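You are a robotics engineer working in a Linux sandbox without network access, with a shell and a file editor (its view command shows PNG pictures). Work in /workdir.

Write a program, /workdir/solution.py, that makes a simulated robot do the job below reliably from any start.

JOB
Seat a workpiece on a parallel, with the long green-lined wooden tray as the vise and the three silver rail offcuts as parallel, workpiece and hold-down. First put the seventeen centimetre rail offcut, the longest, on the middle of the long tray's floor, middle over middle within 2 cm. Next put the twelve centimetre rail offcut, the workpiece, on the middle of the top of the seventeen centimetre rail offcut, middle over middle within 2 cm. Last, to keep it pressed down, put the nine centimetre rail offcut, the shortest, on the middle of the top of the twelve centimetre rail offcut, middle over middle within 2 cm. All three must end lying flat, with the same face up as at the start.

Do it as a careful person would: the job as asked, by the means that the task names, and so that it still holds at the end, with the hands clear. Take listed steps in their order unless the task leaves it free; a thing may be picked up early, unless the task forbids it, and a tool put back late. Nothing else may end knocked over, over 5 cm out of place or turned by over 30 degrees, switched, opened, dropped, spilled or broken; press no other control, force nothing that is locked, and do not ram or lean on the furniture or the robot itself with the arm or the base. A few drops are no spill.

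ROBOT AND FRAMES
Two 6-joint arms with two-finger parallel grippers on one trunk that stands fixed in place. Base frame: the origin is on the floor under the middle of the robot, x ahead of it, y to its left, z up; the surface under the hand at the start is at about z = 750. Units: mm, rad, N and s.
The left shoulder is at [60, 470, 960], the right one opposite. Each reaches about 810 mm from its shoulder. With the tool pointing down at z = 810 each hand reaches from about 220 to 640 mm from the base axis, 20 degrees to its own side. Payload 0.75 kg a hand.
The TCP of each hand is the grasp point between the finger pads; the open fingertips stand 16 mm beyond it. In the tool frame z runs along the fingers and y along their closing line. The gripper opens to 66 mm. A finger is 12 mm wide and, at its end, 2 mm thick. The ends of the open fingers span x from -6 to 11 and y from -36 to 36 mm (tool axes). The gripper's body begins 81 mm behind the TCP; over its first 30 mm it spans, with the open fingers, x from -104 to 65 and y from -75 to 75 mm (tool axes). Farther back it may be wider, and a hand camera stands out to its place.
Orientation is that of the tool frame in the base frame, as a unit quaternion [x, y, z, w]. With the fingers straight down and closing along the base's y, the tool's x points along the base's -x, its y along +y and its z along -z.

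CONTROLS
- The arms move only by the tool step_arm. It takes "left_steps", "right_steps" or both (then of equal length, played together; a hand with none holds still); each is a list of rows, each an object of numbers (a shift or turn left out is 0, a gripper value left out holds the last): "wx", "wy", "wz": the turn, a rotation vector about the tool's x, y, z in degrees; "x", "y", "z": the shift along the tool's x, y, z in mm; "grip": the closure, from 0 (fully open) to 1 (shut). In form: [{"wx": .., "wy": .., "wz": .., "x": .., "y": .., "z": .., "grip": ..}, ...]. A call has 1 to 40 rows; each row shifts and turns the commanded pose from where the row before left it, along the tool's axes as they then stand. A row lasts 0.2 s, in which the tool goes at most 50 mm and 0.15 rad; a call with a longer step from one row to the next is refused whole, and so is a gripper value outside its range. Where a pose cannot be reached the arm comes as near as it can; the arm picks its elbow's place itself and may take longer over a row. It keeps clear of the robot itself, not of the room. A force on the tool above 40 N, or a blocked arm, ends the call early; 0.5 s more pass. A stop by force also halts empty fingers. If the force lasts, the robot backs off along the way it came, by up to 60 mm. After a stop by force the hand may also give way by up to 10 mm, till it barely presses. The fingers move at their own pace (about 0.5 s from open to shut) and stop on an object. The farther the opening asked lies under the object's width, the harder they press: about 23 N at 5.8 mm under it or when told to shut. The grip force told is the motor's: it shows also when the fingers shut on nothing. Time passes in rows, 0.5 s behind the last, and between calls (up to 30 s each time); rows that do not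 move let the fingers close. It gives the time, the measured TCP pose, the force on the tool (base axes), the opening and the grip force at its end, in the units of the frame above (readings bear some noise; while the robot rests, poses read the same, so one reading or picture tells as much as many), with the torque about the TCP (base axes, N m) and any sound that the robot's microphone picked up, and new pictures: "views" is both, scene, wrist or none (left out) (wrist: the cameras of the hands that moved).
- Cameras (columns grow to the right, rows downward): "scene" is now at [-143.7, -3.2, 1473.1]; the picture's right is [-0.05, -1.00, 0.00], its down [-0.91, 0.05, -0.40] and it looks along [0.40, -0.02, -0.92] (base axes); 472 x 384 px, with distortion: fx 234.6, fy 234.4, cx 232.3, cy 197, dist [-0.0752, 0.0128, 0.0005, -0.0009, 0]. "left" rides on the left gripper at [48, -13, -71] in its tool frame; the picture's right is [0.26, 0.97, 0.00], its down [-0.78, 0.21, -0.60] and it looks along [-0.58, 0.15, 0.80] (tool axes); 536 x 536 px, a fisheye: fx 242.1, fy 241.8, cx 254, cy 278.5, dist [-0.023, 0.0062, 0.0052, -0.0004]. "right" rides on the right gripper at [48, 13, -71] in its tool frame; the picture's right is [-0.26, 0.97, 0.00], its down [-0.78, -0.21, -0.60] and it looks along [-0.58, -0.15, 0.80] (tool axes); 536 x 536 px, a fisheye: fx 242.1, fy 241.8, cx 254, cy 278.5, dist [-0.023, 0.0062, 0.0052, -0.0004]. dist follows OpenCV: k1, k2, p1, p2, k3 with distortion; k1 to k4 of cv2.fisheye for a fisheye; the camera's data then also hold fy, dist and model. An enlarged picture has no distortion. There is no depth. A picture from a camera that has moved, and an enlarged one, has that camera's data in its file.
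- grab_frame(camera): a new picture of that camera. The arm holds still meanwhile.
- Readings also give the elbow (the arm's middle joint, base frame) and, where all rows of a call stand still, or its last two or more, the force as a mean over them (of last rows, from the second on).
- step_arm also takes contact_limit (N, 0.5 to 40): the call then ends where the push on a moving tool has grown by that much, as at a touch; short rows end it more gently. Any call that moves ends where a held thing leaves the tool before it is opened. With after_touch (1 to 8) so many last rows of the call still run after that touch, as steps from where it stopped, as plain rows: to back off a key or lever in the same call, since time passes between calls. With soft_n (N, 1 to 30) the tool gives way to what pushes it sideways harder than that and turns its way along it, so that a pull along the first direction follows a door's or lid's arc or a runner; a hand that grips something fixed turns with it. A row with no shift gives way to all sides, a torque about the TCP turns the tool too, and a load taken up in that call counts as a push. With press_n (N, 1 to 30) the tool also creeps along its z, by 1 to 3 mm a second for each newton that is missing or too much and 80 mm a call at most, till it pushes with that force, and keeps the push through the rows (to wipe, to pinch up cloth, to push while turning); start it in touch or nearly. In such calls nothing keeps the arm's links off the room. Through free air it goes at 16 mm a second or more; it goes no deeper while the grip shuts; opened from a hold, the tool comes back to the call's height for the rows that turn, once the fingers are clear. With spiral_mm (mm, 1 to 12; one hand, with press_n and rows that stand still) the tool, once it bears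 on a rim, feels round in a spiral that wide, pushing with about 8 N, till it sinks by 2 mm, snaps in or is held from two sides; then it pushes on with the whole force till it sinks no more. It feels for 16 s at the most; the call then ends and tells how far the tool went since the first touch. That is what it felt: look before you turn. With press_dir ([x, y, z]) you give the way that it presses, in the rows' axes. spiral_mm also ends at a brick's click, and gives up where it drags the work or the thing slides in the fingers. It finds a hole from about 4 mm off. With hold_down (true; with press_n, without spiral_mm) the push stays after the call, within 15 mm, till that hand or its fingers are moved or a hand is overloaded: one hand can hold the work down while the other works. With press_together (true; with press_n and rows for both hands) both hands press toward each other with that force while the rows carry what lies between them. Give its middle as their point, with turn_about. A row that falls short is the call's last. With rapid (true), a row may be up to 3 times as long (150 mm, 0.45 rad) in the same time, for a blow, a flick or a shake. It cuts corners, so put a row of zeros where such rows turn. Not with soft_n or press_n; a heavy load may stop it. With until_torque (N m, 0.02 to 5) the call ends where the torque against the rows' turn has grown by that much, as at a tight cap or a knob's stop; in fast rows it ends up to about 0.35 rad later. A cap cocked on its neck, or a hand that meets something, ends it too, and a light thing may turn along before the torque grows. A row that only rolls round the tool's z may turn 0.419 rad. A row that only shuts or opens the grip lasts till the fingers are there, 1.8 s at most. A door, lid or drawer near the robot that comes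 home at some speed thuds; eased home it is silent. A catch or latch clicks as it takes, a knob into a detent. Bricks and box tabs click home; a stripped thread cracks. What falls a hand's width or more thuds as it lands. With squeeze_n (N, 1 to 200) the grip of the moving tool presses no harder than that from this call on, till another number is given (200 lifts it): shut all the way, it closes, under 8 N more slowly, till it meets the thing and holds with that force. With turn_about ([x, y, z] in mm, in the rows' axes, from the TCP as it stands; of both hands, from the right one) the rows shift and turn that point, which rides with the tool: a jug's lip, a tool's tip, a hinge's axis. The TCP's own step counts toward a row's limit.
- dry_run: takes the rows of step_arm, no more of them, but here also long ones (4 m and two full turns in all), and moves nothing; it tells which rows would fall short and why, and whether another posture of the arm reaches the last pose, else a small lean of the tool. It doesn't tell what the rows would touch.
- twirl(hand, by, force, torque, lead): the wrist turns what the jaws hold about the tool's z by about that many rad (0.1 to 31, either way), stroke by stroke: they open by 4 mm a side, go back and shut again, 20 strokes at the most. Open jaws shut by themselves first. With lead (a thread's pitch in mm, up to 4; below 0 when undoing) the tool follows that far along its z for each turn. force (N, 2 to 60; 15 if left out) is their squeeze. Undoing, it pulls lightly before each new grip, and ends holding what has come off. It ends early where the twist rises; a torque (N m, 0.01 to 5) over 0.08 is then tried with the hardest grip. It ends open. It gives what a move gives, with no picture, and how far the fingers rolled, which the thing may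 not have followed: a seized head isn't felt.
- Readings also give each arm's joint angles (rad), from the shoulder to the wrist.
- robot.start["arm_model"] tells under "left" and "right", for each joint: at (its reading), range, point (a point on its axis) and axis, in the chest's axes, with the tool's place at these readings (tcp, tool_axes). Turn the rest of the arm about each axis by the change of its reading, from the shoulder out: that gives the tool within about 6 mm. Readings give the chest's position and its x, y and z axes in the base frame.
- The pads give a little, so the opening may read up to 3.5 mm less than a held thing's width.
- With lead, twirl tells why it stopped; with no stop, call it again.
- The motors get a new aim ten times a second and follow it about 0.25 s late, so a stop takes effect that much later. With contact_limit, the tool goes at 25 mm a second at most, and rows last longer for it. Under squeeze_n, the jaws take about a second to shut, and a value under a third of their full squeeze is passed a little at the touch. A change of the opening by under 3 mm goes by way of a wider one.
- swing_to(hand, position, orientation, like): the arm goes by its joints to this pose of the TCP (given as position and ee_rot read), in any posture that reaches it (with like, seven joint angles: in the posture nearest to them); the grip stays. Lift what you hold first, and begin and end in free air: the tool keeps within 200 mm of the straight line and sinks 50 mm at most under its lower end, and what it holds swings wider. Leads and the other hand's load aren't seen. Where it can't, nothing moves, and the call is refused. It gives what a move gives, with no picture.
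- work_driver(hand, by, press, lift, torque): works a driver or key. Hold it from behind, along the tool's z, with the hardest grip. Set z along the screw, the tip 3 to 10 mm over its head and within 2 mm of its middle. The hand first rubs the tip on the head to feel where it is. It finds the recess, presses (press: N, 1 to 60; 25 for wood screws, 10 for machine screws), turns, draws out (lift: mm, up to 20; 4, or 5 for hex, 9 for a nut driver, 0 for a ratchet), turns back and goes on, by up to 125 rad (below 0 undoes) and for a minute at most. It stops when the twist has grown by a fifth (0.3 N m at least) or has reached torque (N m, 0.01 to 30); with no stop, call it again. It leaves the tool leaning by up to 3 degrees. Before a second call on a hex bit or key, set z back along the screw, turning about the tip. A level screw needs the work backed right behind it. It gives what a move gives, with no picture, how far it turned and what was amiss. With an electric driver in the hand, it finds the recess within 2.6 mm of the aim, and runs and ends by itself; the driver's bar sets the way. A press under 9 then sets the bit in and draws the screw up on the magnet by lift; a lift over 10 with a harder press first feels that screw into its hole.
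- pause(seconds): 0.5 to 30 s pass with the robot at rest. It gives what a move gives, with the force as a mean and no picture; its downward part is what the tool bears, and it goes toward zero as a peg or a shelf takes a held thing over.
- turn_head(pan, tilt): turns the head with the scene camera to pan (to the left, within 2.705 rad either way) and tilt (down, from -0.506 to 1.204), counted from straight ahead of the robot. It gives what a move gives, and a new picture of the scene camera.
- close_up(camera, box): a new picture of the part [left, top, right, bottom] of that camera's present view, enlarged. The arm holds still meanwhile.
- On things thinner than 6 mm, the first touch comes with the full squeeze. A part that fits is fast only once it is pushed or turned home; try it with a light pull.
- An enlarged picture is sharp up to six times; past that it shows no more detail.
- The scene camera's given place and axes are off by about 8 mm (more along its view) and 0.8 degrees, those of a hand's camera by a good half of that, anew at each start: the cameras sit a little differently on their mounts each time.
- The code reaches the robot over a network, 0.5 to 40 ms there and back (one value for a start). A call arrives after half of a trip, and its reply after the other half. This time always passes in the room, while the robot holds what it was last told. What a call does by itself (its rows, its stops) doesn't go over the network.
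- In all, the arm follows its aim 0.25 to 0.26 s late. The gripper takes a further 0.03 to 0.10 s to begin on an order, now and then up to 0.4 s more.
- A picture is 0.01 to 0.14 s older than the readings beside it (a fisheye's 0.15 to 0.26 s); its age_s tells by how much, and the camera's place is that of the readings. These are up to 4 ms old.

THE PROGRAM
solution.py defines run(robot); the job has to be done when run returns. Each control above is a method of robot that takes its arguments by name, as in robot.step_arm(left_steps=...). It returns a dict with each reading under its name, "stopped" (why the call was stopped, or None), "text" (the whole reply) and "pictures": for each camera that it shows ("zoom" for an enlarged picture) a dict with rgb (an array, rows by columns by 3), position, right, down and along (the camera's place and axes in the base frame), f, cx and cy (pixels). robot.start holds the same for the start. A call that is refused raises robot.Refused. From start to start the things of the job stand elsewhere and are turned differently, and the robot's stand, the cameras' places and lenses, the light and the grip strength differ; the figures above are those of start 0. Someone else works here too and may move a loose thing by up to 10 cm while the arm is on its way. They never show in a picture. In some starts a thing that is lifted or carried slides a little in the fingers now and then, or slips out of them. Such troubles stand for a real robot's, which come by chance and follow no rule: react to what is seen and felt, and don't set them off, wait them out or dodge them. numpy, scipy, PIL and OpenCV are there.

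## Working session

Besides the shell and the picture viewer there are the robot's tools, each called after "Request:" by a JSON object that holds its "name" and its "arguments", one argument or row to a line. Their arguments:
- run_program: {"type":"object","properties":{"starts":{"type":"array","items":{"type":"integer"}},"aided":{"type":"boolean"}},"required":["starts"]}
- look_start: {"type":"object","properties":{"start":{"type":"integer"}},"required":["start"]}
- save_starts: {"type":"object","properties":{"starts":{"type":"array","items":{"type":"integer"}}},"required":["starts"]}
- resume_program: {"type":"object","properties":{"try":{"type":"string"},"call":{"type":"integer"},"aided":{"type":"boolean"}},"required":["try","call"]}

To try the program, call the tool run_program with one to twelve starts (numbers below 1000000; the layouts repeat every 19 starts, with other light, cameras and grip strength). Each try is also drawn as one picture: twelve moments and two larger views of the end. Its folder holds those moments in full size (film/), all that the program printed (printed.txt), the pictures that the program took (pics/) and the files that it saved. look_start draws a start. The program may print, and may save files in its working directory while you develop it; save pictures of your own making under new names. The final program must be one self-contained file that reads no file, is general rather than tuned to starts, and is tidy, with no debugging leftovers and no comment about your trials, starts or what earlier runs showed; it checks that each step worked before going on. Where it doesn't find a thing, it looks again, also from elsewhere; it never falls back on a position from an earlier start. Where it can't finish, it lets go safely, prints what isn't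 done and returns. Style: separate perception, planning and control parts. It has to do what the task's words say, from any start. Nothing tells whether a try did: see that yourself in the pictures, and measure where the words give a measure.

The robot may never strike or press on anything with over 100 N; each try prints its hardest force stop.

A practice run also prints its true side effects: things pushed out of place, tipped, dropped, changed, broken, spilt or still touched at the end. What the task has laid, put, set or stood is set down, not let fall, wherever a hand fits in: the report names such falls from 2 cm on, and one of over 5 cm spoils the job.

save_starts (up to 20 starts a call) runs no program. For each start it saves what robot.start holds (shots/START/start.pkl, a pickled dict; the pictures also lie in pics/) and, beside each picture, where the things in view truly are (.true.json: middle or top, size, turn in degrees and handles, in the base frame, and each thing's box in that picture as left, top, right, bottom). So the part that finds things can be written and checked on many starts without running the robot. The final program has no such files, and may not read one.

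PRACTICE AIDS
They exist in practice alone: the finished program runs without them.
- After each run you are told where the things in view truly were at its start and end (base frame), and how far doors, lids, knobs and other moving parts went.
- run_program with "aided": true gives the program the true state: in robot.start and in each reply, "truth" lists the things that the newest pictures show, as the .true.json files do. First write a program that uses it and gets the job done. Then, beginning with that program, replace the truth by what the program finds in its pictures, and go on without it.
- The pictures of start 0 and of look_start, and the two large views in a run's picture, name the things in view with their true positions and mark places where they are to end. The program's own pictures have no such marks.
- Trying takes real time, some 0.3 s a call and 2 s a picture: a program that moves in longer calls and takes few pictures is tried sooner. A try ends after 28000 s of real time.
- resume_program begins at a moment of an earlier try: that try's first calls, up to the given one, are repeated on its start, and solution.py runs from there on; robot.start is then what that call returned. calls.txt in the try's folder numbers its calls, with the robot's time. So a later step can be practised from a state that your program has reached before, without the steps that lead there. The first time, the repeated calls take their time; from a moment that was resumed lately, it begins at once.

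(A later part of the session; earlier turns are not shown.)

```bash
cd /workdir; cat dev/p0_head.py dev/p1_perc.py
```

```text
"""Seat a workpiece on a parallel: stack three rail offcuts in the middle of the long tray.

The head camera finds the tray and the rails roughly. The hand cameras then fit models of
them to the edges in their pictures and guide each grasp and each set-down.

Lengths are mm and angles rad. A pose is a 4x4 matrix. A rail's frame lies in its middle and
the tray's in the middle of its floor, each with x along its length and z up.
"""
from dataclasses import dataclass, replace
from itertools import islice, product

import cv2
import numpy as np
from scipy.ndimage import gaussian_filter1d, maximum_filter1d
from scipy.optimize import least_squares
from scipy.spatial.transform import Rotation

LENGTHS = (170, 120, 90)            # the rails, from the bottom of the stack up
SIDE = 25.0                         # a rail's width and height
HALF = SIDE / 2
SLOT = 3.6                          # half the width of the slot in each face of a rail
TABLE_Z = 750.0
FLOOR_Z = 755.0                     # the tray's floor
FLOOR_HALF = (117.0, 57.0)
TRAY_HALF = (125.0, 65.0)
RIM = 11.0                          # the rim's height over the floor
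JAW_MAX = 66.0
DEG = np.pi / 180
FLIP = np.diag([-1.0, -1.0, 1.0, 1.0])   # a rail or the tray, end for end


class Trouble(Exception):
    """A step did not work; the text tells what was seen or felt."""


# ----------------------------------------------------------------------------- geometry

def make_pose(position=(0, 0, 0), turn=(0, 0, 0)):
    """The pose of a position and a rotation vector."""
    pose = np.eye(4)
    pose[:3, :3] = cv2.Rodrigues(np.array(turn, float))[0]
    pose[:3, 3] = position
    return pose


def level_pose(position, heading):
    return make_pose(position, (0, 0, heading))


def inverse(pose):
    result = np.eye(4)
    result[:3, :3] = pose[:3, :3].T
    result[:3, 3] = -pose[:3, :3].T @ pose[:3, 3]
    return result


def carry(pose, points):
    """Points given in the frame of the pose, in the outer frame."""
    return np.asarray(points, float) @ pose[:3, :3].T + pose[:3, 3]


def raised(pose, height):
    return make_pose((0, 0, height)) @ pose


def heading_of(pose):
    return np.arctan2(pose[1, 0], pose[0, 0])


def tilt_of(pose):
    return np.arccos(np.clip(pose[2, 2], -1, 1))


def levelled(pose):
    return level_pose(pose[:3, 3], heading_of(pose))


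def aligned(pose, other):
    """The pose or its end-for-end twin, whichever points more like the other pose."""
    return pose if pose[:3, 0] @ other[:3, 0] >= 0 else pose @ FLIP


def turn_between(start, goal):
    """The rotation vector, in the outer frame, that turns start into goal."""
    return Rotation.from_matrix(goal[:3, :3] @ start[:3, :3].T).as_rotvec()


def distance(one, other):
    """The horizontal distance of two poses."""
    return float(np.hypot(*(one[:2, 3] - other[:2, 3])))


def straight_path(start, goal, step, turn_step):
    """Evenly spaced poses after start, up to and with goal."""
    shift, turn = goal[:3, 3] - start[:3, 3], turn_between(start, goal)
    count = max(1, int(np.ceil(max(np.linalg.norm(shift) / step,
                                   np.linalg.norm(turn) / turn_step))))
    path = []
    for part in np.arange(1, count + 1) / count:
        pose = make_pose(turn=turn * part) @ start
        pose[:3, 3] = start[:3, 3] + shift * part
        path.append(pose)
    return path


def grid(*axes):
    """All combinations of the values, one in each row."""
    return np.array(list(product(*axes)), float)


# --------------------------------------------------------------------------- perception

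# Outline of a fingertip as the hand camera sees it: tool x, distance behind the pad, tool z.
FINGER_OUTLINE = np.array([(-5.6, 0, -8.0), (-1.3, 0, 16.0), (8.0, 0, 16.0),
                           (8.0, 2.8, 16.0), (13.3, 11.8, -8.0)])
FISHEYE_RADIUS = 262                # px; a hand camera's picture is dark beyond
FAINTEST_EDGE = 0.05                # step in log brightness that still counts as an edge
FAINTEST_END = 0.035                # step at a rail's end over another rail; gloss stays below it
FAINTEST_LINING = 0.09              # step to the tray's green; a wall's shade stays below it
BARE_SLOPE = 0.025                  # log brightness per mm; grain and gloss stay below it


@dataclass
class Play:
    """How a rail may lie off the pose at which it is expected, and what proves it there."""
    offsets: np.ndarray             # the shifts and turns that are tried
    slack: tuple                    # how far beyond them it may be off: along, up, and in pitch
    ends: int                       # how many of its ends must show
    least_merit: float


LYING = Play(grid(np.linspace(-20, 20, 15), np.linspace(-9, 9, 15), np.linspace(-9, 9, 7),
                  [0], [0], np.linspace(-3, 3, 3) * DEG), (20, 8, 6 * DEG), 1, 0.78)
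GRIPPED = Play(grid([0], np.linspace(-3, 3, 7), np.linspace(-10, 4, 8),
                    [0], np.linspace(-15, 15, 11) * DEG, [0]), (0.5, 8, 6 * DEG), 0, 0.7)
STACKED = Play(grid(np.linspace(-12, 12, 13), np.linspace(-7, 7, 15), [0],
                    [0], [0], np.linspace(-6, 6, 7) * DEG), (20, 1, 0.3 * DEG), 1, 0.75)


def sample(image, pixels):
    """The image's values at these pixels, which may come in any shape."""
    flat = pixels.reshape(-1, 2).astype(np.float32)
    padded = np.resize(flat, (-(-len(flat) // 1024), 1024, 2))
    values = cv2.remap(image, padded, None, cv2.INTER_LINEAR, borderMode=cv2.BORDER_REPLICATE)
    layers = image.shape[2:]
    return values.reshape(-1, *layers)[:len(flat)].reshape(pixels.shape[:-1] + layers)


class View:
    """A picture with its lens and its camera's pose."""

    def __init__(self, picture):
        axes = np.column_stack([picture["right"], picture["down"], picture["along"]])
        self.pose = make_pose(picture["position"], Rotation.from_matrix(axes).as_rotvec())
        self.focal = np.array([picture["f"], picture.get("fy", picture["f"])])
        self.centre = np.array([picture["cx"], picture["cy"]])
        self.fisheye = picture.get("model") == "fisheye"
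        self.dist = np.array(picture.get("dist", np.zeros(5)), float)
        colours = cv2.GaussianBlur(np.asarray(picture["rgb"], np.float32), (0, 0), 0.9)
        self.red, self.green, self.blue = cv2.split(np.log(colours + 12))
        self.light = np.log(colours.min(axis=2) + 12)      # silver outshines any colour here
        self.colour = np.ptp([self.red, self.green, self.blue], axis=0)
        self.outline = np.dstack([self.light, -0.5 * self.light, -self.colour])   # on any ground
        self.clear = np.zeros_like(self.light)      # 1 where nothing hides the table
        self.clear[2:-2, 2:-2] = 1
        if self.fisheye:
            rows, columns = np.indices(self.light.shape)
            outside = np.hypot(columns - self.centre[0], rows - self.centre[1]) > FISHEYE_RADIUS
            self.clear[outside] = 0

    def project(self, points):
        """The pixels of points in the base frame."""
        local = (np.asarray(points, float) - self.pose[:3, 3]) @ self.pose[:3, :3]
        if self.fisheye:
            radius = np.hypot(local[..., 0], local[..., 1]) + 1e-9
            angle = np.arctan2(radius, local[..., 2])
            flat = local[..., :2] * (angle * self._stretch(angle) / radius)[..., None]
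        else:
            flat = local[..., :2] / np.maximum(local[..., 2:], 1.0)
            square = (flat ** 2).sum(axis=-1, keepdims=True)
            flat = flat * (1 + self.dist[0] * square + self.dist[1] * square ** 2)
        return flat * self.focal + self.centre

    def _stretch(self, angle):
        return np.polyval([*self.dist[3::-1], 1], np.minimum(angle, 1.3) ** 2)

    def sees(self, pixels):
        return sample(self.clear, pixels) > 0.99

    def hide(self, corners):
        """Marks the convex body with these corners as standing in the way of the view."""
        share = np.linspace(0, 1, 8)[:, None, None, None]
        pixels = self.project(share * corners[:, None] + (1 - share) * corners[None])
        hull = cv2.convexHull(pixels.reshape(-1, 2).astype(np.int32))
        cv2.fillConvexPoly(self.clear, hull, 0)
        cv2.polylines(self.clear, [hull], True, 0, 5)

    def plan_pixels(self, frame, xs, ys):
        """The pixels of a grid in the frame's xy plane, with x down the rows."""
        x, y = np.meshgrid(xs, ys, indexing="ij")
        return self.project(carry(frame, np.stack([x, y, np.zeros_like(x)], axis=-1)))


@dataclass
class Edges:
    """Points on a thing's straight edges, in its own frame."""
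    points: np.ndarray
    along: np.ndarray
    rising: np.ndarray              # across the edge, toward its side of higher values
    group: np.ndarray

    @staticmethod
    def of(lines, spacing):
        """Samples lines given as (start, end, rising, group)."""
        rows = []
        for start, end, rising, group in lines:
            start, end = np.array(start, float), np.array(end, float)
            length = np.linalg.norm(end - start)
            count = max(4, int(length / spacing))
            rows += [(start + (end - start) * (i + 0.5) / count, (end - start) / length,
                      rising, group) for i in range(count)]
        return Edges(*map(np.array, zip(*rows)))

    def in_view(self, view, pose):
        """Each point's pixel, its edge's normal in the picture, and pixels per mm across it."""
        pixels = view.project(carry(pose, self.points))
        tangent = view.project(carry(pose, self.points + self.along)) - pixels
        normal = tangent[:, ::-1] * (1, -1) / np.linalg.norm(tangent, axis=1, keepdims=True)
        scale = ((view.project(carry(pose, self.points + self.rising)) - pixels) * normal).sum(1)
        return pixels, normal * np.sign(scale)[:, None], np.abs(scale)


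@dataclass
class Fit:
    pose: np.ndarray
    support: dict                   # per group of edges, the share of points borne out
    shown: dict                     # per group of edges, the share of points in view


def rail_edges(length, spacing=4.0):
    """The borders of the two bright bands on top of a rail."""
    end = length / 2
    lines = []
    for side in (-1, 1):
        for y, rising, group in ((HALF, -1, "side"), (SLOT, 1, "slot")):
            lines.append(((2 - end, side * y, HALF), (end - 2, side * y, HALF),
                          (0, side * rising, 0), group))
        for x, group in ((-end, "back"), (end, "front")):
            lines.append(((x, side * (SLOT + 1), HALF), (x, side * (HALF - 1), HALF),
                          (-np.sign(x), 0, 0), group))
    return Edges.of(lines, spacing)


def tray_edges(eye):
    """The border of the green as seen from eye (tray frame): a wall's foot, or the rim's top."""
    lines = []
    for axis, side in product((0, 1), (-1, 1)):
        outward, along = np.eye(3)[axis] * side, np.eye(3)[1 - axis]
        middle = outward * FLOOR_HALF[axis]
        if eye @ outward > FLOOR_HALF[axis]:
            middle[2] = RIM - 1
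        reach = along * (FLOOR_HALF[1 - axis] - 8)
        lines.append((middle - reach, middle + reach, -outward, ("end", "side")[axis]))
    return Edges.of(lines, 3.0)


def finger_outline(width, side):
    x, behind, z = FINGER_OUTLINE.T
    return np.column_stack([x, side * (width / 2 + behind), z])


def finger_edges(width):
    lines = []
    for side in (-1, 1):
        heel, far, near, outer, back = finger_outline(width, side)
        lines += [(heel, far, (-1, 0, 0), side), (far, near, (0, -side, 0), side),
                  (outer, back, (1, 0, 0), side)]
    return Edges.of(lines, 1.2)


def hide_fingers(view, tool, width):
    for side in (-1, 1):
        heel, far, near, outer, back = finger_outline(width, side)
        roots = [far + 3 * (heel - far), outer + 3 * (back - outer) + (8, 0, 0)]
        view.hide(carry(tool, [far, near, outer, *roots]))


def hide_rail(view, rail, length):
    view.hide(carry(rail, grid((-length / 2, length / 2), (-HALF, HALF), (-HALF, HALF))))


def nearest_edges(image, pixels, normal, reach):
    """How far along its normal (px) each pixel's edge lies, and how strong it is there."""
    steps = np.arange(-reach.max() - 1.5, reach.max() + 1.6, 0.5)
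    line = pixels[:, None] + normal[:, None] * steps[:, None]
    beside = (normal[:, ::-1] * (1.2, -1.2))[:, None]
    profile = sum(sample(image, line + k * beside) for k in (-1, 0, 1)) / 3
    rise, steps = np.atleast_3d(profile[:, 4:] - profile[:, :-4]).max(axis=2), steps[2:-2]
    weight = np.clip(1 - 0.5 * (steps / reach[:, None]) ** 2, 0, 1)
    weight[np.abs(steps) > reach[:, None]] = 0
    peak = (rise[:, 1:-1] >= rise[:, :-2]) & (rise[:, 1:-1] > rise[:, 2:])
    merit = (np.sqrt(np.maximum(rise, 0)) * weight)[:, 1:-1] * peak
    rows, best = np.arange(len(pixels)), merit.argmax(axis=1)
    before, at, after = (rise[rows, best + k] for k in range(3))
    fraction = np.clip(0.5 * (after - before) / np.maximum(2 * at - before - after, 1e-6), -1, 1)
    return steps[best + 1] + 0.5 * fraction, np.where(merit[rows, best] > 0, at, 0)


def fit_edges(view, image, edges, guess, spread, reaches, faintest=FAINTEST_EDGE):
    """Moves a model from its guessed pose onto the edges of the image.

    spread tells how far the guess may be off along and about the model's own axes, reaches
    how far (mm) from the model edges are sought in each round.
    """
    spread, state, pose = np.array(spread, float), np.zeros(6), guess

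    def pose_at(values):
        return guess @ make_pose(*np.split(values * spread, 2))

    def misfit(values):
        off = ((view.project(carry(pose_at(values), edges.points[used])) - aim) * across).sum(1)
        return np.concatenate([off * np.sqrt(weight), values * 1.5])

    for reach in reaches:
        pixels, normal, scale = edges.in_view(view, pose)
        span = np.clip(reach * scale, 2.0, 30.0)
        offset, strength = nearest_edges(image, pixels, normal, span)
        used = view.sees(pixels) & (strength > faintest)
        if used.sum() < 12:
            break
        aim, across = (pixels + normal * offset[:, None])[used], normal[used]
        weight = np.ones(used.sum())
        for _ in range(3):
            state = least_squares(misfit, state, method="lm", max_nfev=30).x
            off = misfit(state)[:-6] / np.sqrt(weight)
            weight = 1 / (1 + (off / (0.3 * span[used])) ** 2) ** 2
        pose = pose_at(state)
    pixels, normal, scale = edges.in_view(view, pose)
    offset, strength = nearest_edges(image, pixels, normal, np.clip(1.5 * scale, 2.5, 30.0))
    shown = view.sees(pixels)
    good = shown & (strength > faintest) & (np.abs(offset) < np.maximum(1.2, 0.8 * scale))
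    groups = {name: edges.group == name for name in set(edges.group.tolist())}
    support = {name: good[of].sum() / max(shown[of].sum(), 1) for name, of in groups.items()}
    return Fit(pose, support, {name: shown[of].mean() for name, of in groups.items()})


def best_match(view, image, edges, guess, offsets):
    """The guess, shifted and turned by that offset which best puts the model on edges."""
    poses = np.array([guess @ make_pose(offset[:3], offset[3:]) for offset in offsets])
    smooth = cv2.GaussianBlur(image, (0, 0), 1.5)
    sizes = {name: (edges.group == name).sum() for name in set(edges.group.tolist())}
    weight = np.array([sizes[name] ** -0.5 for name in edges.group.tolist()])
    normal = edges.in_view(view, guess)[1]
    pixels = view.project(np.einsum("kij,nj->kni", poses[:, :3, :3], edges.points)
                          + poses[:, None, :3, 3])
    rise = sample(smooth, pixels + 2 * normal) - sample(smooth, pixels - 2 * normal)
    merit = np.tanh(np.atleast_3d(rise).max(axis=2) / 0.2) * view.sees(pixels)
    return poses[(merit @ weight).argmax()]


def see_fingers(view, tool, width):
    """The tool's pose that puts the fingertips where the picture shows them, or None."""
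    edges = finger_edges(width)
    offsets = grid(range(-12, 13), range(-10, 11), range(-10, 13, 2), [0], [0], [0])
    guess = best_match(view, view.green, edges, tool, offsets)
    fit = fit_edges(view, view.green, edges, guess, (4, 4, 4, *[0.3 * DEG] * 3), (2, 1.5, 1))
    return fit.pose if min(fit.support.values()) > 0.6 else None


def guess_tray(view, middle, reach):
    """The level pose for which most green-to-wood borders around middle vote."""
    step = 2.0
    ticks = np.arange(-reach, reach + step, step)
    pixels = view.plan_pixels(make_pose((*middle, FLOOR_Z)), ticks, ticks)
    greenness = np.minimum(view.green - view.red, view.green - view.blue)
    green = cv2.GaussianBlur((sample(greenness, pixels) > 0.17).astype(np.float32), (0, 0), 1.5)
    wood = (sample(view.red - view.blue, pixels) > 0.2) & view.sees(pixels)
    slope = np.stack(np.gradient(green), axis=-1)
    border = (np.abs(green - 0.5) < 0.2) & (cv2.dilate(wood.astype(np.uint8), np.ones((5, 5))) > 0)
    points = ticks[np.argwhere(border)]
    inward = slope[border] / (np.linalg.norm(slope[border], axis=1, keepdims=True) + 1e-9)
    best, best_votes = None, 60
    for heading in np.arange(0, np.pi, 1.5 * DEG):
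        axes = level_pose((0, 0, 0), heading)[:2, :2]
        local, facing = points @ axes, inward @ axes
        place, votes, among = np.zeros(2), 0, np.ones(len(points), bool)
        for axis in (1, 0):
            voters = among & (np.abs(facing[:, axis]) > 0.96)
            asked = local[voters, axis] + np.sign(facing[voters, axis]) * FLOOR_HALF[axis]
            tally = np.histogram(asked, np.append(ticks, ticks[-1] + step) - step / 2)[0]
            tally = gaussian_filter1d(tally.astype(float), 2.5) * 2.5 * np.sqrt(2 * np.pi)
            place[axis], votes = ticks[tally.argmax()], votes + tally.max()
            among = np.abs(local[:, axis] - place[axis]) < FLOOR_HALF[axis]
        if votes > best_votes:
            best, best_votes = level_pose((*(middle + axes @ place), FLOOR_Z), heading), votes
    return best


def fit_tray(view, guess, slack, reaches, needs_end=True):
    """The tray's pose near the guess, or None. slack: how far height and tilt may be off.

    The stack may hide much of one side; the ends then make up for it.
    """
    edges = tray_edges(carry(inverse(guess), view.pose[:3, 3]))
    spread = 30 if needs_end else 0.5, 30, slack[0], slack[1], slack[1], 10 * DEG
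    fit = fit_edges(view, view.green - view.red, edges, guess, spread, reaches, FAINTEST_LINING)
    ends = fit.support["end"] * fit.shown["end"]
    sides = fit.shown["side"] > 0.15 and fit.support["side"] > 0.65 - ends / 5
    return fit.pose if sides and (ends > 0.06 or not needs_end and fit.shown["end"] < 0.15) else None


def find_tray(view, middle, reach, slack):
    guess = guess_tray(view, np.array(middle, float), reach)
    return None if guess is None else fit_tray(view, guess, slack, (15, 10, 6, 3, 2))


def stripe_evidence(plan):
    """Per cell of a plan (1 mm cells), how much the row around it looks like a rail's top."""
    rise = np.tanh(gaussian_filter1d(plan, 1.0, axis=1, order=1) / 0.05)
    up, down = maximum_filter1d(rise, 3, axis=1), maximum_filter1d(-rise, 3, axis=1)
    outer = np.minimum(np.roll(up, 12, axis=1), np.roll(down, -12, axis=1))
    slot = np.minimum(np.roll(down, 3, axis=1), np.roll(up, -3, axis=1))
    return 0.55 * outer + 0.45 * slot


def stripe_candidates(view, middle, z, reach, most=8):
    """Level poses, in the plane at height z, of places that look like part of a rail's top."""
    ticks = np.arange(-reach, reach + 1.0)
    pixels = view.plan_pixels(make_pose((*middle, z)), ticks, ticks)
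    grey = (view.sees(pixels) & (sample(view.colour, pixels) < 0.4)).astype(np.float32)
    plan = np.dstack([sample(view.light, pixels), cv2.blur(grey, (15, 15))])
    size, found = int(2.83 * reach) | 1, []
    for heading in np.arange(0, np.pi, 4 * DEG):
        axes = level_pose((0, 0, 0), heading)[:2, :2]
        back = np.column_stack([axes[::-1, ::-1], reach - axes[::-1].sum(axis=1) * (size // 2)])
        turned = cv2.warpAffine(plan, back, (size, size),
                                flags=cv2.INTER_LINEAR | cv2.WARP_INVERSE_MAP)
        merit = stripe_evidence(cv2.blur(turned[..., 0], (1, 9))) * (turned[..., 1] > 0.8)
        merit = cv2.blur(merit, (1, 70))
        for cell in np.argwhere((merit > 0.5) & (merit == cv2.dilate(merit, np.ones((41, 9))))):
            place = middle + axes @ (cell - size // 2)
            found.append((merit[tuple(cell)], level_pose((*place, z), heading)))
    kept = []
    for _, pose in sorted(found, key=lambda entry: -entry[0]):
        offsets = (np.abs(carry(inverse(other), pose[:3, 3])) for other in kept)
        if len(kept) < most and not any(x < 45 and y < 6 for x, y, _ in offsets):
            kept.append(pose)
    return kept


def sloped(view, stripe, slope):
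    """The pose that climbs by this angle and that the view shows on the same line as the stripe."""
    along, across = stripe[:3, 0] + (0, 0, np.tan(slope)), stripe[:3, 1]
    normal = np.cross(stripe[:3, 0], stripe[:3, 3] - view.pose[:3, 3])
    x, y, z = along - across * (along @ normal) / (across @ normal)
    pitch = make_pose(turn=(0, -np.arctan2(z, np.hypot(x, y)), 0))
    return level_pose(stripe[:3, 3], np.arctan2(y, x)) @ pitch


def slide_to_ends(view, stripe, length, scales):
    """The pose of a rail of this length on a stripe; it may look smaller or larger by scales."""
    best, best_merit = None, -np.inf
    xs, ys = np.arange(-220, 221.0), np.arange(-18, 19.0)
    bands = (np.abs(ys) > SLOT + 1) & (np.abs(ys) < HALF - 1)
    for turn in np.arange(-4, 4.1, 1.0) * DEG:
        frame = stripe @ level_pose((0, 0, 0), turn)
        plan = sample(view.light, view.plan_pixels(frame, xs, ys))
        total = np.cumsum(stripe_evidence(cv2.blur(plan, (1, 3)))[:, len(ys) // 2])
        rise = np.tanh(gaussian_filter1d(plan[:, bands].mean(axis=1), 1.2, order=1) / 0.08)
        for span in sorted({round(length * scale) for scale in scales}):
            first = np.arange(len(xs) // 2 - span, len(xs) // 2)
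            last = first + span
            beyond = total[first - 3] - total[first - 18] + total[last + 18] - total[last + 3]
            ends = np.maximum(rise, -rise / 2)[first] + np.maximum(-rise, rise / 2)[last]
            merit = 2 * (total[last] - total[first]) / span - beyond / 30 + ends / 2
            if merit.max() > best_merit:
                best_merit, best = merit.max(), frame.copy()
                top = carry(frame, (xs[first[merit.argmax()]] + span / 2, 0, 0))
                eye = view.pose[:3, 3]
                best[:3, 3] = eye + (top - eye) * length / span - HALF * frame[:3, 2]
    return best


def fit_rail(view, image, guess, length, slack, reaches):
    """Fits a rail near the guess. slack: how far it may be off along, up, and in pitch."""
    along, up, pitch = slack
    return fit_edges(view, image, rail_edges(length), guess,
                     (along, 20, up, 0.1 * DEG, pitch, 10 * DEG), reaches)


def rail_merit(fit, ends):
    """From 0 to 1, how well the picture bears out a rail and so many of its ends."""
    tips = sorted((fit.support[end] * (fit.shown[end] > 0.4) for end in ("back", "front")),
                  reverse=True)[:ends]
    if fit.shown["side"] < 0.2 or min([fit.support["side"], *tips]) < 0.5:
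        return 0.0
    lines = 0.6 * fit.support["side"] + 0.4 * fit.support["slot"]
    return 0.75 * lines + 0.25 * np.mean(tips) if tips else lines


def find_rails(view, middle, reach, tops, lengths, slopes=(0,)):
    """The poses, by length, of the rails around middle whose top lies near one of tops."""
    scales = np.arange(0.88, 1.13, 0.04) if view.fisheye else np.arange(0.96, 1.09, 0.03)
    slack = 20, 8, (6 if view.fisheye else 0.5) * DEG
    candidates = []
    for top in tops:
        stripes = stripe_candidates(view, np.array(middle), top, reach)
        for stripe, length, slope in product(stripes, lengths, slopes):
            guess = slide_to_ends(view, sloped(view, stripe, slope), length, scales)
            fit = fit_rail(view, view.outline, guess, length, slack, (4, 3, 2, 1.5))
            candidates.append((rail_merit(fit, ends=2), length, fit.pose))
    found = {}
    for merit, length, pose in sorted(candidates, key=lambda entry: -entry[0]):
        if merit > (0.88 if tilt_of(pose) < 10 * DEG else 0.92) and pose[2, 3] > TABLE_Z - 25:
            found.setdefault(length, pose)
    return found


def track_rail(view, guess, length, play):
    """The pose of a rail that is within this play of the guess, or None.

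    A fit may be drawn to the edge of a rail beneath, so the guess itself competes too.
    """
    image = view.light if play is STACKED else view.outline
    match = best_match(view, image, rail_edges(length), guess, play.offsets)
    fits = [fit_rail(view, image, start, length, play.slack, reaches)
            for start, reaches in ((guess, (3, 2, 1.5)), (match, (3, 2, 1.5)), (guess, ()))]
    best = max(fits, key=lambda fit: 10 * rail_merit(fit, play.ends) + rail_merit(fit, play.ends + 1))
    return best.pose if rail_merit(best, play.ends) > play.least_merit else None


def shows_ends(view, rail, length):
    """Whether some edge, bright or dark, crosses a rail's top near each of its ends in view."""
    for end in (-length / 2, length / 2):
        pixels = view.plan_pixels(raised(rail, HALF), end + np.arange(-5, 6), (-10, -8, -6, 6, 8, 10))
        profile = sample(view.outline, pixels).mean(axis=1)
        if view.sees(pixels).all() and np.abs(profile[2:] - profile[:-2]).max() < FAINTEST_END:
            return False
    return True


def find_stacked(view, seat, length):
    """The pose of a rail on this seat, or None.

    From above, the rail below looks much the same; but it runs on where this one would end,
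    and a fit that may sink goes down to it.
    """
    rail = track_rail(view, seat, length, STACKED)
    if rail is None or not shows_ends(view, rail, length):
        return None
    free = fit_rail(view, view.light, rail, length, (20, 15, 0.3 * DEG), (4, 3, 2, 1.5))
    return rail if abs(free.pose[2, 3] - seat[2, 3]) < HALF else None


def is_missing(view, rail, length):
    """Whether the view shows that a rail, of which little may be in sight, is not there."""
    fit = fit_edges(view, view.light, rail_edges(length, 1.0), rail,
                    (3, 3, 0.3, 0.1 * DEG, 0.1 * DEG, 0.1 * DEG), (4, 3, 2))
    return fit.shown["side"] * length > 4 and sum(fit.support.values()) < 1


def is_bare(view, frame, half_length, half_width):
    """Whether no edge of anything crosses this rectangle of the frame's xy plane."""
    pixels = view.plan_pixels(frame, np.arange(-half_length, half_length + 1.0),
                              np.arange(-half_width, half_width + 1.0))
    plans = (cv2.GaussianBlur(sample(channel, pixels), (0, 0), 2)
             for channel in (view.red, view.green, view.blue))
    steepest = max(np.hypot(*np.gradient(plan)).max() for plan in plans)
    return view.sees(pixels).all() and steepest < BARE_SLOPE
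```

```bash
cd /workdir; cat dev/p2_plan.py
```

```text
# ----------------------------------------------------------------------------- planning

PAD = np.array([3.0, 0.0, 6.0])     # the middle of the pads' contact, in the tool frame
DOWN = np.diag([-1.0, 1.0, -1.0, 1.0])   # fingers down, camera looking ahead along x
SHOULDER, ELBOW, WRIST = 1, 2, 4    # places in the list of an arm's six joints
ROOM, LEAST_ROOM = 0.095, 0.06      # that a plan leaves to the joints' stops
PITCHES = np.array([0, 5, 10, 15, 20, 25, 30, -5, -10]) * DEG
LEANS = np.arange(0, 31, 5) * DEG
APPROACH = 110.0                    # the hand comes and goes along its fingers for so long
CARRY_GAP = 22.0                    # between a carried rail and the top of the stack
HOVER_GAP = 11.0                    # under a rail that is being lined up with its seat
LOWEST_CARRY = TABLE_Z + 42 + HALF  # clears the small things on the table
SPOT_GAP = 40.0                     # from the tray's wall to a rail that is laid aside


class Chain:
    """An arm's kinematics, from the model that the robot gives."""

    def __init__(self, model, chest):
        self.live = [i for i, axis in enumerate(model["axis"]) if any(axis)]
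        axes = np.array(model["axis"])[self.live] @ chest[:3, :3].T
        self.axes = axes / np.linalg.norm(axes, axis=1, keepdims=True)
        self.points = carry(chest, np.array(model["point"])[self.live])
        self.rest = np.array(model["at"])[self.live]
        self.low, self.high = np.array(model["range"])[self.live].T
        turn = Rotation.from_matrix(np.array(model["tool_axes"]).T).as_rotvec()
        self.tool = chest @ make_pose(model["tcp"], turn)
        self.shoulder = self.points[SHOULDER]
        self.wrist = carry(inverse(self.tool), self.points[WRIST])
        links = np.diff(self.points[[SHOULDER, ELBOW, WRIST]], axis=0)
        self.span = np.linalg.norm(links, axis=1).sum()

    def _links(self, joints):
        links = [np.eye(4)]
        for axis, point, angle in zip(self.axes, self.points, joints - self.rest):
            step = make_pose(turn=axis * angle)
            step[:3, 3] = point - step[:3, :3] @ point
            links.append(links[-1] @ step)
        return np.array(links[1:])

    def pose(self, joints):
        return self._links(joints)[-1] @ self.tool

    def solve(self, pose, seed):
        """The joint angles near seed that give this pose, or None."""
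        if np.linalg.norm(carry(pose, self.wrist) - self.shoulder) > self.span:
            return None
        joints = np.array(seed, float)
        for _ in range(30):
            links = self._links(joints)
            now = links[-1] @ self.tool
            error = np.concatenate([pose[:3, 3] - now[:3, 3], 200 * turn_between(now, pose)])
            if np.abs(error).max() < 0.02:
                return (joints + np.pi) % (2 * np.pi) - np.pi
            axes = np.einsum("kij,kj->ki", links[:, :3, :3], self.axes)
            points = np.einsum("kij,kj->ki", links[:, :3, :3], self.points) + links[:, :3, 3]
            jacobian = np.hstack([np.cross(axes, now[:3, 3] - points), 200 * axes]).T
            step = np.linalg.lstsq(jacobian, error, rcond=1e-4)[0]
            joints += step * min(1, 0.4 / np.abs(step[:-1]).max(initial=1e-9))
        return None

    def allows(self, joints, room):
        """Whether the joints keep this room to their stops and from being stretched out."""
        return (joints is not None and min(joints[ELBOW] - 0.3, joints[WRIST]) > 5 * room
                and (joints > self.low + room).all() and (joints < self.high - room).all())


@dataclass
class Plan:
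    """How one arm moves a rail from start to goal. The hand faces along the rail's x."""
    arm: "Arm"
    start: np.ndarray
    goal: np.ndarray
    seat: np.ndarray                # where the rail belongs in the end; the goal may be a stop
    room: float                     # that the joints keep to their stops
    pitch: float                    # the fingers point ahead by this much, to reach farther
    lean: float = 0.0               # and aside at the start, to get under the robot's deck
    askew: float = 35 * DEG         # the least angle at which the rail crosses the tray's rim

    @property
    def to_seat(self):
        return distance(self.goal, self.seat) < 1

    def hand(self, rail, back=0.0):
        """The hand's pose that grips this rail's middle, or one so far back from it."""
        grip = make_pose((0, 0, 2.5 + 14 * np.tan(abs(self.lean))), (0, -self.pitch, 0))
        return rail @ grip @ DOWN @ make_pose(-PAD - (0, 0, back))

    @property
    def taken(self):
        """The rail's pose once the fingers, which may lean, have turned it square to them."""
        return self.start @ make_pose(turn=(self.lean, 0, 0))

    def aloft(self, rail):
        """The pose over this one at which the rail is carried: low, but clear of the stack."""
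        level = round((self.seat[2, 3] - FLOOR_Z - HALF) / SIDE)
        axis = np.outer(np.linspace(-0.5, 0.5, 21), (LENGTHS[level], 0, 0))
        local = np.abs(carry(inverse(self.seat) @ rail, axis))
        heights = [LOWEST_CARRY, self.start[2, 3] + CARRY_GAP]
        for below, length in enumerate(LENGTHS[:level]):
            gap = np.hypot(np.maximum(local[:, 0] - length / 2, 0), local[:, 1] / 2).min()
            over = self.seat[2, 3] - (level - below - 1) * SIDE + CARRY_GAP
            heights.append(over - max(gap - HALF, 0))
        return at_height(rail, max(heights))

    def stops(self):
        """The corners of the rail's way, up to one from which the camera sees the tray's end.

        A rail that slips and lands along an edge rolls onto another face. So it crosses the
        rim at an angle, and it comes over the stack lengthwise.
        """
        stops = [self.goal @ make_pose((-20 - 150 * self.pitch, 0, 0))] if self.to_seat else []
        if stops and self.seat[2, 3] > FLOOR_Z + SIDE and distance(self.start, self.seat) > 40:
            stops.insert(0, self.goal @ make_pose((-TRAY_HALF[0] - 25, 0, 0)))
        stops = stops or [self.goal]
        lifted = levelled(self.taken @ make_pose((0, 0, APPROACH)))
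        stops = [lifted, *across_rim(lifted, stops[0], self.seat, self.askew), *stops]
        return [self.aloft(stop) for stop in stops]

    def way(self):
        """The carried rail's poses, close together, through all the stops."""
        stops = self.stops()
        legs = (straight_path(start, goal, 18, 0.08) for start, goal in zip(stops, stops[1:]))
        return [stops[0], *(self.aloft(rail) for leg in legs for rail in leg)]

    def route(self):
        """The hand's poses, from the approach to the retreat."""
        rails = [self.taken, *self.stops(), self.aloft(self.goal), self.goal]
        return [self.hand(self.taken, APPROACH), *map(self.hand, rails),
                self.hand(self.goal, APPROACH)]

    def strain(self):
        """How awkward the arm's postures are on the route; inf if it cannot take them."""
        postures = []
        for hand in self.route():
            postures.append(self.arm.posture(hand, postures[-1] if postures else None, self.room))
            if postures[-1] is None:
                return np.inf
        postures = np.array(postures)
        if np.abs(np.diff(postures, axis=0)).max() > 0.9 * np.pi:
            return np.inf
        roll = postures[:, -1]
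        return (max(6 * self.pitch, -12 * self.pitch) + 1 / postures[:, ELBOW].min()
                + 0.15 * np.abs(roll).max() + 0.2 * np.abs(np.diff(roll)).sum())


def at_height(pose, z):
    return level_pose((*pose[:2, 3], z), heading_of(pose))


def across_rim(start, goal, tray, angle):
    """The pose, if one is needed, that turns a rail across the rim where its way leads in."""
    for pose in straight_path(start, at_height(goal, start[2, 3]), 4, 1):
        local = inverse(tray) @ pose
        inside = TRAY_HALF - np.abs(local[:2, 3])
        if inside.min() > 12:
            break
        if inside.min() > 4:
            wall = inside.argmin()
            nose_in = -np.sign(local[wall, 3] * local[wall, 1])
            lacking = angle - np.arcsin(-np.sign(local[wall, 3]) * local[wall, 0])
            turned = pose @ level_pose((0, 0, 0), nose_in * lacking)
            return [turned] if 0 < lacking < 1.8 * angle else []
    return []


def vantage(arm, point, height):
    """A hand pose from which the camera sees this point, clear of the fingers, or None."""
    way = np.asarray(point) - arm.chain.shoulder[:2]
    facing = level_pose((*point, TABLE_Z), np.arctan2(way[1], way[0]))
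    for pitch in np.arange(0, 51, 5) * DEG:
        hand = facing @ make_pose(turn=(0, -pitch, 0)) @ make_pose((38, 0, height)) @ DOWN
        if arm.posture(hand, room=ROOM) is not None:
            return hand
    return None


def transfers(arms, start, goal, seat, room=ROOM):
    """The ways, easiest first, in which these arms can carry a rail from start to goal."""
    plans = []
    for arm, first, last in product(arms, (start, start @ FLIP), (goal, goal @ FLIP)):
        pitched = (Plan(arm, first, last, seat, room, pitch) for pitch in PITCHES)
        plans += islice((plan for plan in pitched if plan.strain() < np.inf), 1)
    return sorted(plans, key=Plan.strain)


def relays(arm, arms, start, spots, seat, room):
    """The ways, easiest first, to those spots from which one of the arms can reach the seat."""
    pairs = []
    for spot in spots:
        there = transfers([arm], start, spot, seat, room)[:1]
        pairs += product(there, transfers(arms, spot, seat, seat, room)[:1] if there else [])
    return [there for there, onward in sorted(pairs, key=lambda pair: sum(map(Plan.strain, pair)))]


def first_workable(plans, passed=0):
    """The first plan that keeps clear of the robot, leaning away from it if need be, or None.

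    So many plans are passed over and come last.
    """
    plans = list(np.roll(plans[:4], -passed))
    tight = [replace(plan, askew=0.0, lean=-plan.start[0, 1] * angle,
                     pitch=max(plan.pitch - plan.start[0, 0] * angle, PITCHES.min()))
             for angle, plan in product(LEANS, plans)]
    for plan in plans + tight:
        if plan.strain() < np.inf and plan.arm.keeps_clear(plan.route()):
            return plan
    return None


def spots_around_tray():
    """Poses in the tray's frame where a rail might be laid on the table, next to a wall."""
    spots = []
    for quarter, side in product((0, 1), (0, 2)):
        wall = level_pose((0, 0, TABLE_Z + HALF - FLOOR_Z), (quarter + side) * np.pi / 2)
        slides = np.arange(-90, 91, 30) if quarter == 0 else (-30, 0, 30)
        spots += [wall @ make_pose((x, TRAY_HALF[1 - quarter] + SPOT_GAP, 0)) for x in slides]
    return spots


def is_seated(rail, seat):
    """Whether a rail lies flat on its seat, well within the job's 2 cm and safe from tipping."""
    along, across, up = np.abs(carry(inverse(seat), rail[:3, 3]))
    return along < 13 and across < 6 and up < 7 and tilt_of(rail) < 6 * DEG


def resting(rail):
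    """A measured rail, taken as level unless it clearly lies aslant."""
    return levelled(rail) if tilt_of(rail) < 6 * DEG else rail


def misalignment(rail, seat):
    """How far (mm) a rail over its seat is off across it, or in the lie of its ends."""
    local = np.abs(inverse(seat) @ rail)
    return max(local[0, 3] / 2, local[1, 3], 40 * local[1, 0], 30 * local[2, 0])
```

```bash
cd /workdir; sed -n 1,330p dev/p3_ctrl.py
```

```text
# ------------------------------------------------------------------------------ control

APPROACH_WIDTH = 40.0               # the opening with which the fingers go down beside a rail
RELEASE_WIDTH = 54.0
FIRM = 30.0                         # N; the squeeze that squares a rail, and feels it land
LIGHT = 2.5                         # N; ample to carry a rail, and hardly flicks one that slips
SAFE_Z = 885.0                      # the empty hand travels at or above this height
STILL = [{}] * 3                    # rows in which the arm comes to rest
STEADY, SLOW = (20.0, 0.09), (8.0, 0.04)    # mm and rad in a row
PARK = (300.0, 400.0, 1030.0)       # for the left hand; out of the head camera's way
HEAD_TILES = ((410, 0), (410, -320), (410, 320))
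LOOKOUTS = ((270, 0), (340, -270), (340, 270), (460, 0), (490, -270), (490, 270))
VIEWPOINTS = ((0, 0, 180), (-70, 0, 210), (0, 0, 240), (0, 55, 210), (0, -55, 210), (70, 0, 210))
SLOPES = np.array([0, -15, 15, -30, 30, -45, 45]) * DEG     # at which a fallen rail is sought
MOST_ROUNDS = 20


class Friction:
    """How far each joint's aim must lead it: an offset, and a drag in the way it moves."""
    SCATTER = np.array([2, 4, 8, 3, 5, 4]) / 1000       # of the lead, from move to move
    LEAST_MOVE = np.array([2, 3, 2, 2, 2, 2]) / 1000

    def __init__(self, chain):
        self.chain = chain
        self.values = np.array([(0, 3), (-29, 21), (-6, 8), (0, 3), (0, 3), (0, 3)]) / 1000
        doubt = np.array([(3, 3), (10, 8), (8, 5), (5, 3), (5, 3), (5, 3)]) / 1000
        self.doubt = np.array([np.diag(row ** 2) for row in doubt])

    def _terms(self, joints, way):
        """What offset and drag are multiplied by; the shoulder bears more at a long reach."""
        load = np.hypot(*(self.chain.pose(joints)[:2, 3] - self.chain.shoulder[:2])) / 500
        terms = np.column_stack([np.ones(len(way)), way])
        terms[SHOULDER] *= load, 0.4 + 0.6 * load
        return terms

    def lead(self, joints, way):
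        return (self._terms(joints, way) * self.values).sum(axis=1)

    def aims(self, joints, aim, path):
        """The aims that lead the joints along the path, and the way that each moved last."""
        reached, aim, way, aims = joints.copy(), aim.copy(), np.zeros(len(joints)), []
        for waypoint in path:
            moving = np.abs(waypoint - reached) > self.LEAST_MOVE
            way[moving] = np.sign(waypoint - reached)[moving]
            reached[moving] = waypoint[moving]
            aim[moving] = (waypoint + self.lead(waypoint, way))[moving]
            aims.append(aim.copy())
        return aims, way

    def learn(self, before, joints, aim, way):
        """A Kalman step with the lead that is left after a free move."""
        travel = np.abs(joints - before)[[SHOULDER, ELBOW]].max()
        drift = np.diag((np.array([0.008, 0.002]) * (travel + 0.12)) ** 2)
        for joint in np.flatnonzero(way):
            doubt, terms = self.doubt[joint] + drift, self._terms(joints, way)[joint]
            gain = doubt @ terms / (terms @ doubt @ terms + self.SCATTER[joint] ** 2)
            self.values[joint] += gain * (aim[joint] - joints[joint] - terms @ self.values[joint])
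            self.values[joint, 1] = max(self.values[joint, 1], 0)
            self.doubt[joint] = doubt - np.outer(gain, terms @ doubt)


class Arm:
    """One soft arm. Its poses are those of the fingers, corrected by what its camera saw."""

    def __init__(self, robot, side):
        self.robot, self.side = robot, side
        start = robot.start
        turn = Rotation.from_matrix(np.array(start["chest axes"]).T).as_rotvec()
        self.chain = Chain(start["arm_model"][side], make_pose(start["chest position"], turn))
        self.friction = Friction(self.chain)
        self.mount, self.tilt, self.rise = np.eye(4), np.eye(4), 0.0
        self.fingers_seen = False
        self.parked = False
        self.held = None            # the pose of a gripped rail, in the hand's frame
        self.way = []               # that rail's poses, from the place where it lay on
        self.falls = 0              # how often a rail has left the fingers
        self._note(start)
        self.aim = self.joints

    def _note(self, reply):
        turn = Rotation.from_quat(reply[f"{self.side}_ee_rot"]).as_rotvec()
        self.reading = make_pose(reply[f"{self.side}_position"], turn)
        self.width = reply[f"{self.side}_width"]
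        told = np.array(reply[f"{self.side}_joint angles"])[self.chain.live]
        solved = self.chain.solve(self.reading, told)
        self.joints = told if solved is None else solved

    @property
    def tool(self):
        pose = self.tilt @ self.reading
        pose[:3, 3] = self.reading[:3, 3] + (0, 0, self.rise)
        return pose

    @property
    def hand(self):
        return self.tool @ self.mount

    @property
    def rail(self):
        return self.hand @ self.held

    def posture(self, hand, seed=None, room=0.03):
        """The joint angles that put the hand there, or None."""
        tool = hand @ inverse(self.mount)
        reading = self.tilt.T @ tool
        reading[:3, 3] = tool[:3, 3] - (0, 0, self.rise)
        joints = self.chain.solve(reading, self.chain.rest if seed is None else seed)
        return joints if self.chain.allows(joints, room) else None

    def _reach(self, hand, seed=None):
        joints = self.posture(hand, seed)
        if joints is None:
            raise Trouble(f"the {self.side} arm does not reach {np.round(hand[:3, 3])}")
        return joints

    def _straight(self, hands, pace):
        postures = [self.joints]
        for start, goal in zip([self.hand, *hands], hands):
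            for waypoint in straight_path(start, goal, *pace):
                postures.append(self._reach(waypoint, postures[-1]))
        return postures[1:]

    def _swing(self, hand, step, turn_step):
        goal, way = self._reach(hand), np.linalg.norm(hand[:3, 3] - self.hand[:3, 3])
        count = 1 + int(max(way / step, np.abs(goal - self.joints).max() / turn_step))
        return list(np.linspace(self.joints, goal, count + 1)[1:])

    def _rows(self, aims, step, turn_step):
        poses = [self.chain.pose(self.aim)]
        for aim in aims:
            poses += straight_path(poses[-1], self.chain.pose(aim), step, turn_step)
        rows = []
        for before, after in zip(poses, poses[1:]):
            change = inverse(before) @ after
            values = [*change[:3, 3], *np.degrees(turn_between(np.eye(4), change))]
            rows.append(dict(zip(("x", "y", "z", "wx", "wy", "wz"), map(float, values))))
        return rows

    def _play(self, rows, views="none", **options):
        for first in range(0, len(rows), 40):
            steps = {f"{self.side}_steps": rows[first:first + 40]}
            reply = self.robot.step_arm(views=views, **steps, **options)
            self._note(reply)
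            if reply["stopped"]:
                self.aim = self.joints
                raise Trouble(f"the {self.side} arm was stopped ({reply['stopped']})")
        return reply

    def _follow(self, path, free=True):
        """Leads the joints along a path. After a free move the friction is known better."""
        before, height = self.joints, self.reading[2, 3]
        aims, way = self.friction.aims(before, self.aim, path)
        rows, self.aim, self.parked = self._rows(aims, 48, 0.145), aims[-1], False
        self._play(rows + STILL)
        wanted = self.chain.pose(path[-1])[2, 3]
        if free and wanted < min(height, self.reading[2, 3], SAFE_Z - 50) - 10:
            raise Trouble(f"something holds the {self.side} hand up")
        if free:
            self.friction.learn(before, self.joints, self.aim, way)

    def relax(self):
        """Takes the aim back to where the hand is, so that it presses on nothing."""
        aim = self.joints + self.friction.lead(self.joints, np.zeros(len(self.joints)))
        rows, self.aim = self._rows([aim], 48, 0.145), aim
        self._play(rows + STILL)

    def miss(self, hand):
        """How far the hand is from this pose; across the fingers counts most."""
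        return np.linalg.norm(carry(inverse(hand), self.hand[:3, 3]) * (0.5, 1, 0.67))

    def move(self, hand, pace, tolerance, via=()):
        """Moves the hand straight to this pose and corrects what the soft joints leave."""
        for hands in ([*via, hand], [hand], [hand]):
            self._follow(self._straight(hands, pace))
            if self.miss(hand) < tolerance:
                return
        if self.miss(hand) > tolerance + 6:
            raise Trouble(f"the {self.side} hand does not get to {np.round(hand[:3, 3])}")

    def bring(self, rail, pace, tolerance, via=()):
        """Moves the gripped rail to this pose."""
        hand = inverse(self.held)
        self.move(rail @ hand, pace, tolerance, [pose @ hand for pose in via])

    def shift(self, hand, pace):
        """Moves the hand straight to about this pose, which may begin or end in touch."""
        self._follow(self._straight([hand], pace), free=False)

    def withdraw(self, z, pace=STEADY):
        """Backs the hand off along its fingers to this height, or as far as the arm reaches."""
        for height in np.arange(z - self.hand[2, 3], 10, -10):
            goal = self.hand @ make_pose((0, 0, height / self.hand[2, 2]))
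            if self.posture(goal, self.joints) is not None:
                self.shift(goal, pace)
                return

    def travel(self, hand):
        """Takes the empty hand up and over to a high pose, by its joints."""
        self.withdraw(SAFE_Z)
        self._follow(self._swing(hand, 35, 0.1))

    def park(self):
        """Takes the hand out of the way. An absolute move, so the aim is known exactly again."""
        if self.parked:
            return
        self.withdraw(SAFE_Z + 40)
        pose = make_pose(np.array(PARK) * (1, np.sign(self.chain.shoulder[1]), 1)) @ DOWN
        aim, like = self.chain.solve(pose, self.chain.rest), np.zeros(7)
        like[self.chain.live] = aim
        self._note(self.robot.swing_to(hand=self.side, position=pose[:3, 3].tolist(),
                                       orientation=[0, 1, 0, 0], like=like.tolist()))
        self.aim, self.parked = aim, True
        self.jaws(APPROACH_WIDTH)

    def keeps_clear(self, route):
        """Whether the robot lets the hand take this route, and go a little nearer and lower."""
        path = self._swing(route[0], 400, 1.0)
        for hand in route[1:]:
            path.append(self.posture(make_pose((-3, 0, -4)) @ hand, path[-1]))
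            if path[-1] is None:
                return False
        reply = self.robot.dry_run(**{f"{self.side}_steps": self._rows(path, 1000, 2)})
        return "fall short" not in reply["text"]

    def jaws(self, width):
        if abs(width - self.width) > 2:
            self._play([{"grip": 1 - width / JAW_MAX}, {}], squeeze_n=FIRM)

    def squeeze(self, force):
        self._play([{}], squeeze_n=force)

    def lower(self, rail, depth=14):
        """Lowers the gripped rail through this pose. Tells whether something came to bear it."""
        self.squeeze(FIRM)
        for height in np.arange(4, -depth - 1, -2.0):
            goal, before = raised(rail @ inverse(self.held), height), self.hand[2, 3]
            self.shift(goal, (4, 0.02))
            sunk, left = before - self.hand[2, 3], self.hand[2, 3] - goal[2, 3]
            if sunk < 1 and left > (2.5 if height <= 0 else 6):
                return True
        return False

    def set_down(self, rail, width):
        if not self.lower(rail):
            raise Trouble("nothing bears the rail where it should rest")
        self.release(width)

    def release(self, width):
        self.relax()
        self.jaws(width)
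        self.held = None
        self.withdraw(self.hand[2, 3] + 30, SLOW)
        self.withdraw(self.hand[2, 3] + 40)

    def let_go(self):
        """Frees the hand, and tells where its rail is. One still gripped goes back its way."""
        self._play(STILL)
        if self.width > SIDE - 6:
            rest, *way = self.way
            back = way[np.argmin([distance(self.rail, pose) for pose in way])::-1]
            self.shift(raised(self.hand, max(back[0][2, 3] - self.rail[2, 3], 0)), SLOW)
            self.bring(back[-1], STEADY, 3, back[:-1])
            self.bring(rest @ make_pose((0, 0, 2 * HOVER_GAP)), SLOW, 2)
            self.lower(rest, rest[2, 3] - TABLE_Z + 4)
            self.release(APPROACH_WIDTH)
        else:
            rest, self.held = at_height(self.rail, TABLE_Z + HALF), None
            self.falls += 1
        return levelled(rest)

    def look(self):
        """A view from the hand's camera, with the fingers masked."""
        view = View(self._play([{}], views="wrist")["pictures"][self.side])
        view.pose = self.tool @ inverse(self.reading) @ view.pose
        if not self.fingers_seen and self.held is None:
            fingers = see_fingers(view, self.tool, self.width)
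            if fingers is not None:
                self.mount, self.fingers_seen = inverse(self.tool) @ fingers, True
        hide_fingers(view, self.hand, self.width)
        return view

    def true_up(self, view, tray):
        """Corrects the hand and its view so that the tray, as seen, stands level at its height."""
        to_tool = inverse(self.tool)
        self.tilt = make_pose(turn=turn_between(tray, levelled(tray))) @ self.tilt
        self.rise += FLOOR_Z - (self.tool @ to_tool @ tray)[2, 3]
        view.pose = self.tool @ to_tool @ view.pose
        return levelled(self.tool @ to_tool @ tray)


class Job:
    """What is known of the bench, and the steps that build the stack."""

    def __init__(self, robot):
        self.robot = robot
        self.arms = [Arm(robot, "left"), Arm(robot, "right")]
        self.tray = None
        self.tray_seen_by = None    # each arm sees it a few mm elsewhere
        self.level = 0              # how many rails are seated
        self.seats = [make_pose((0, 0, HALF))]      # by level, in the tray's frame
        self.stack_in_doubt = False
        self.loose = {}             # the other rails' poses, by length
        self.vacant = []            # where the head saw a rail and a hand found none
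        self.attempts = [0] * len(LENGTHS)          # by level
        self.balked = None          # the arm that found no way to move the rail that is due

    @property
    def done(self):
        return self.level == len(LENGTHS)

    @property
    def length(self):
        """The length of the rail that is due."""
        return LENGTHS[self.level]

    @property
    def falls(self):
        return sum(arm.falls for arm in self.arms)

    @property
    def detours(self):
        """How many ways of doing the due step to pass over: what fails twice is done another way."""
        return self.attempts[self.level] // 2

    def park(self):
        for arm in self.arms:
            arm.park()
```

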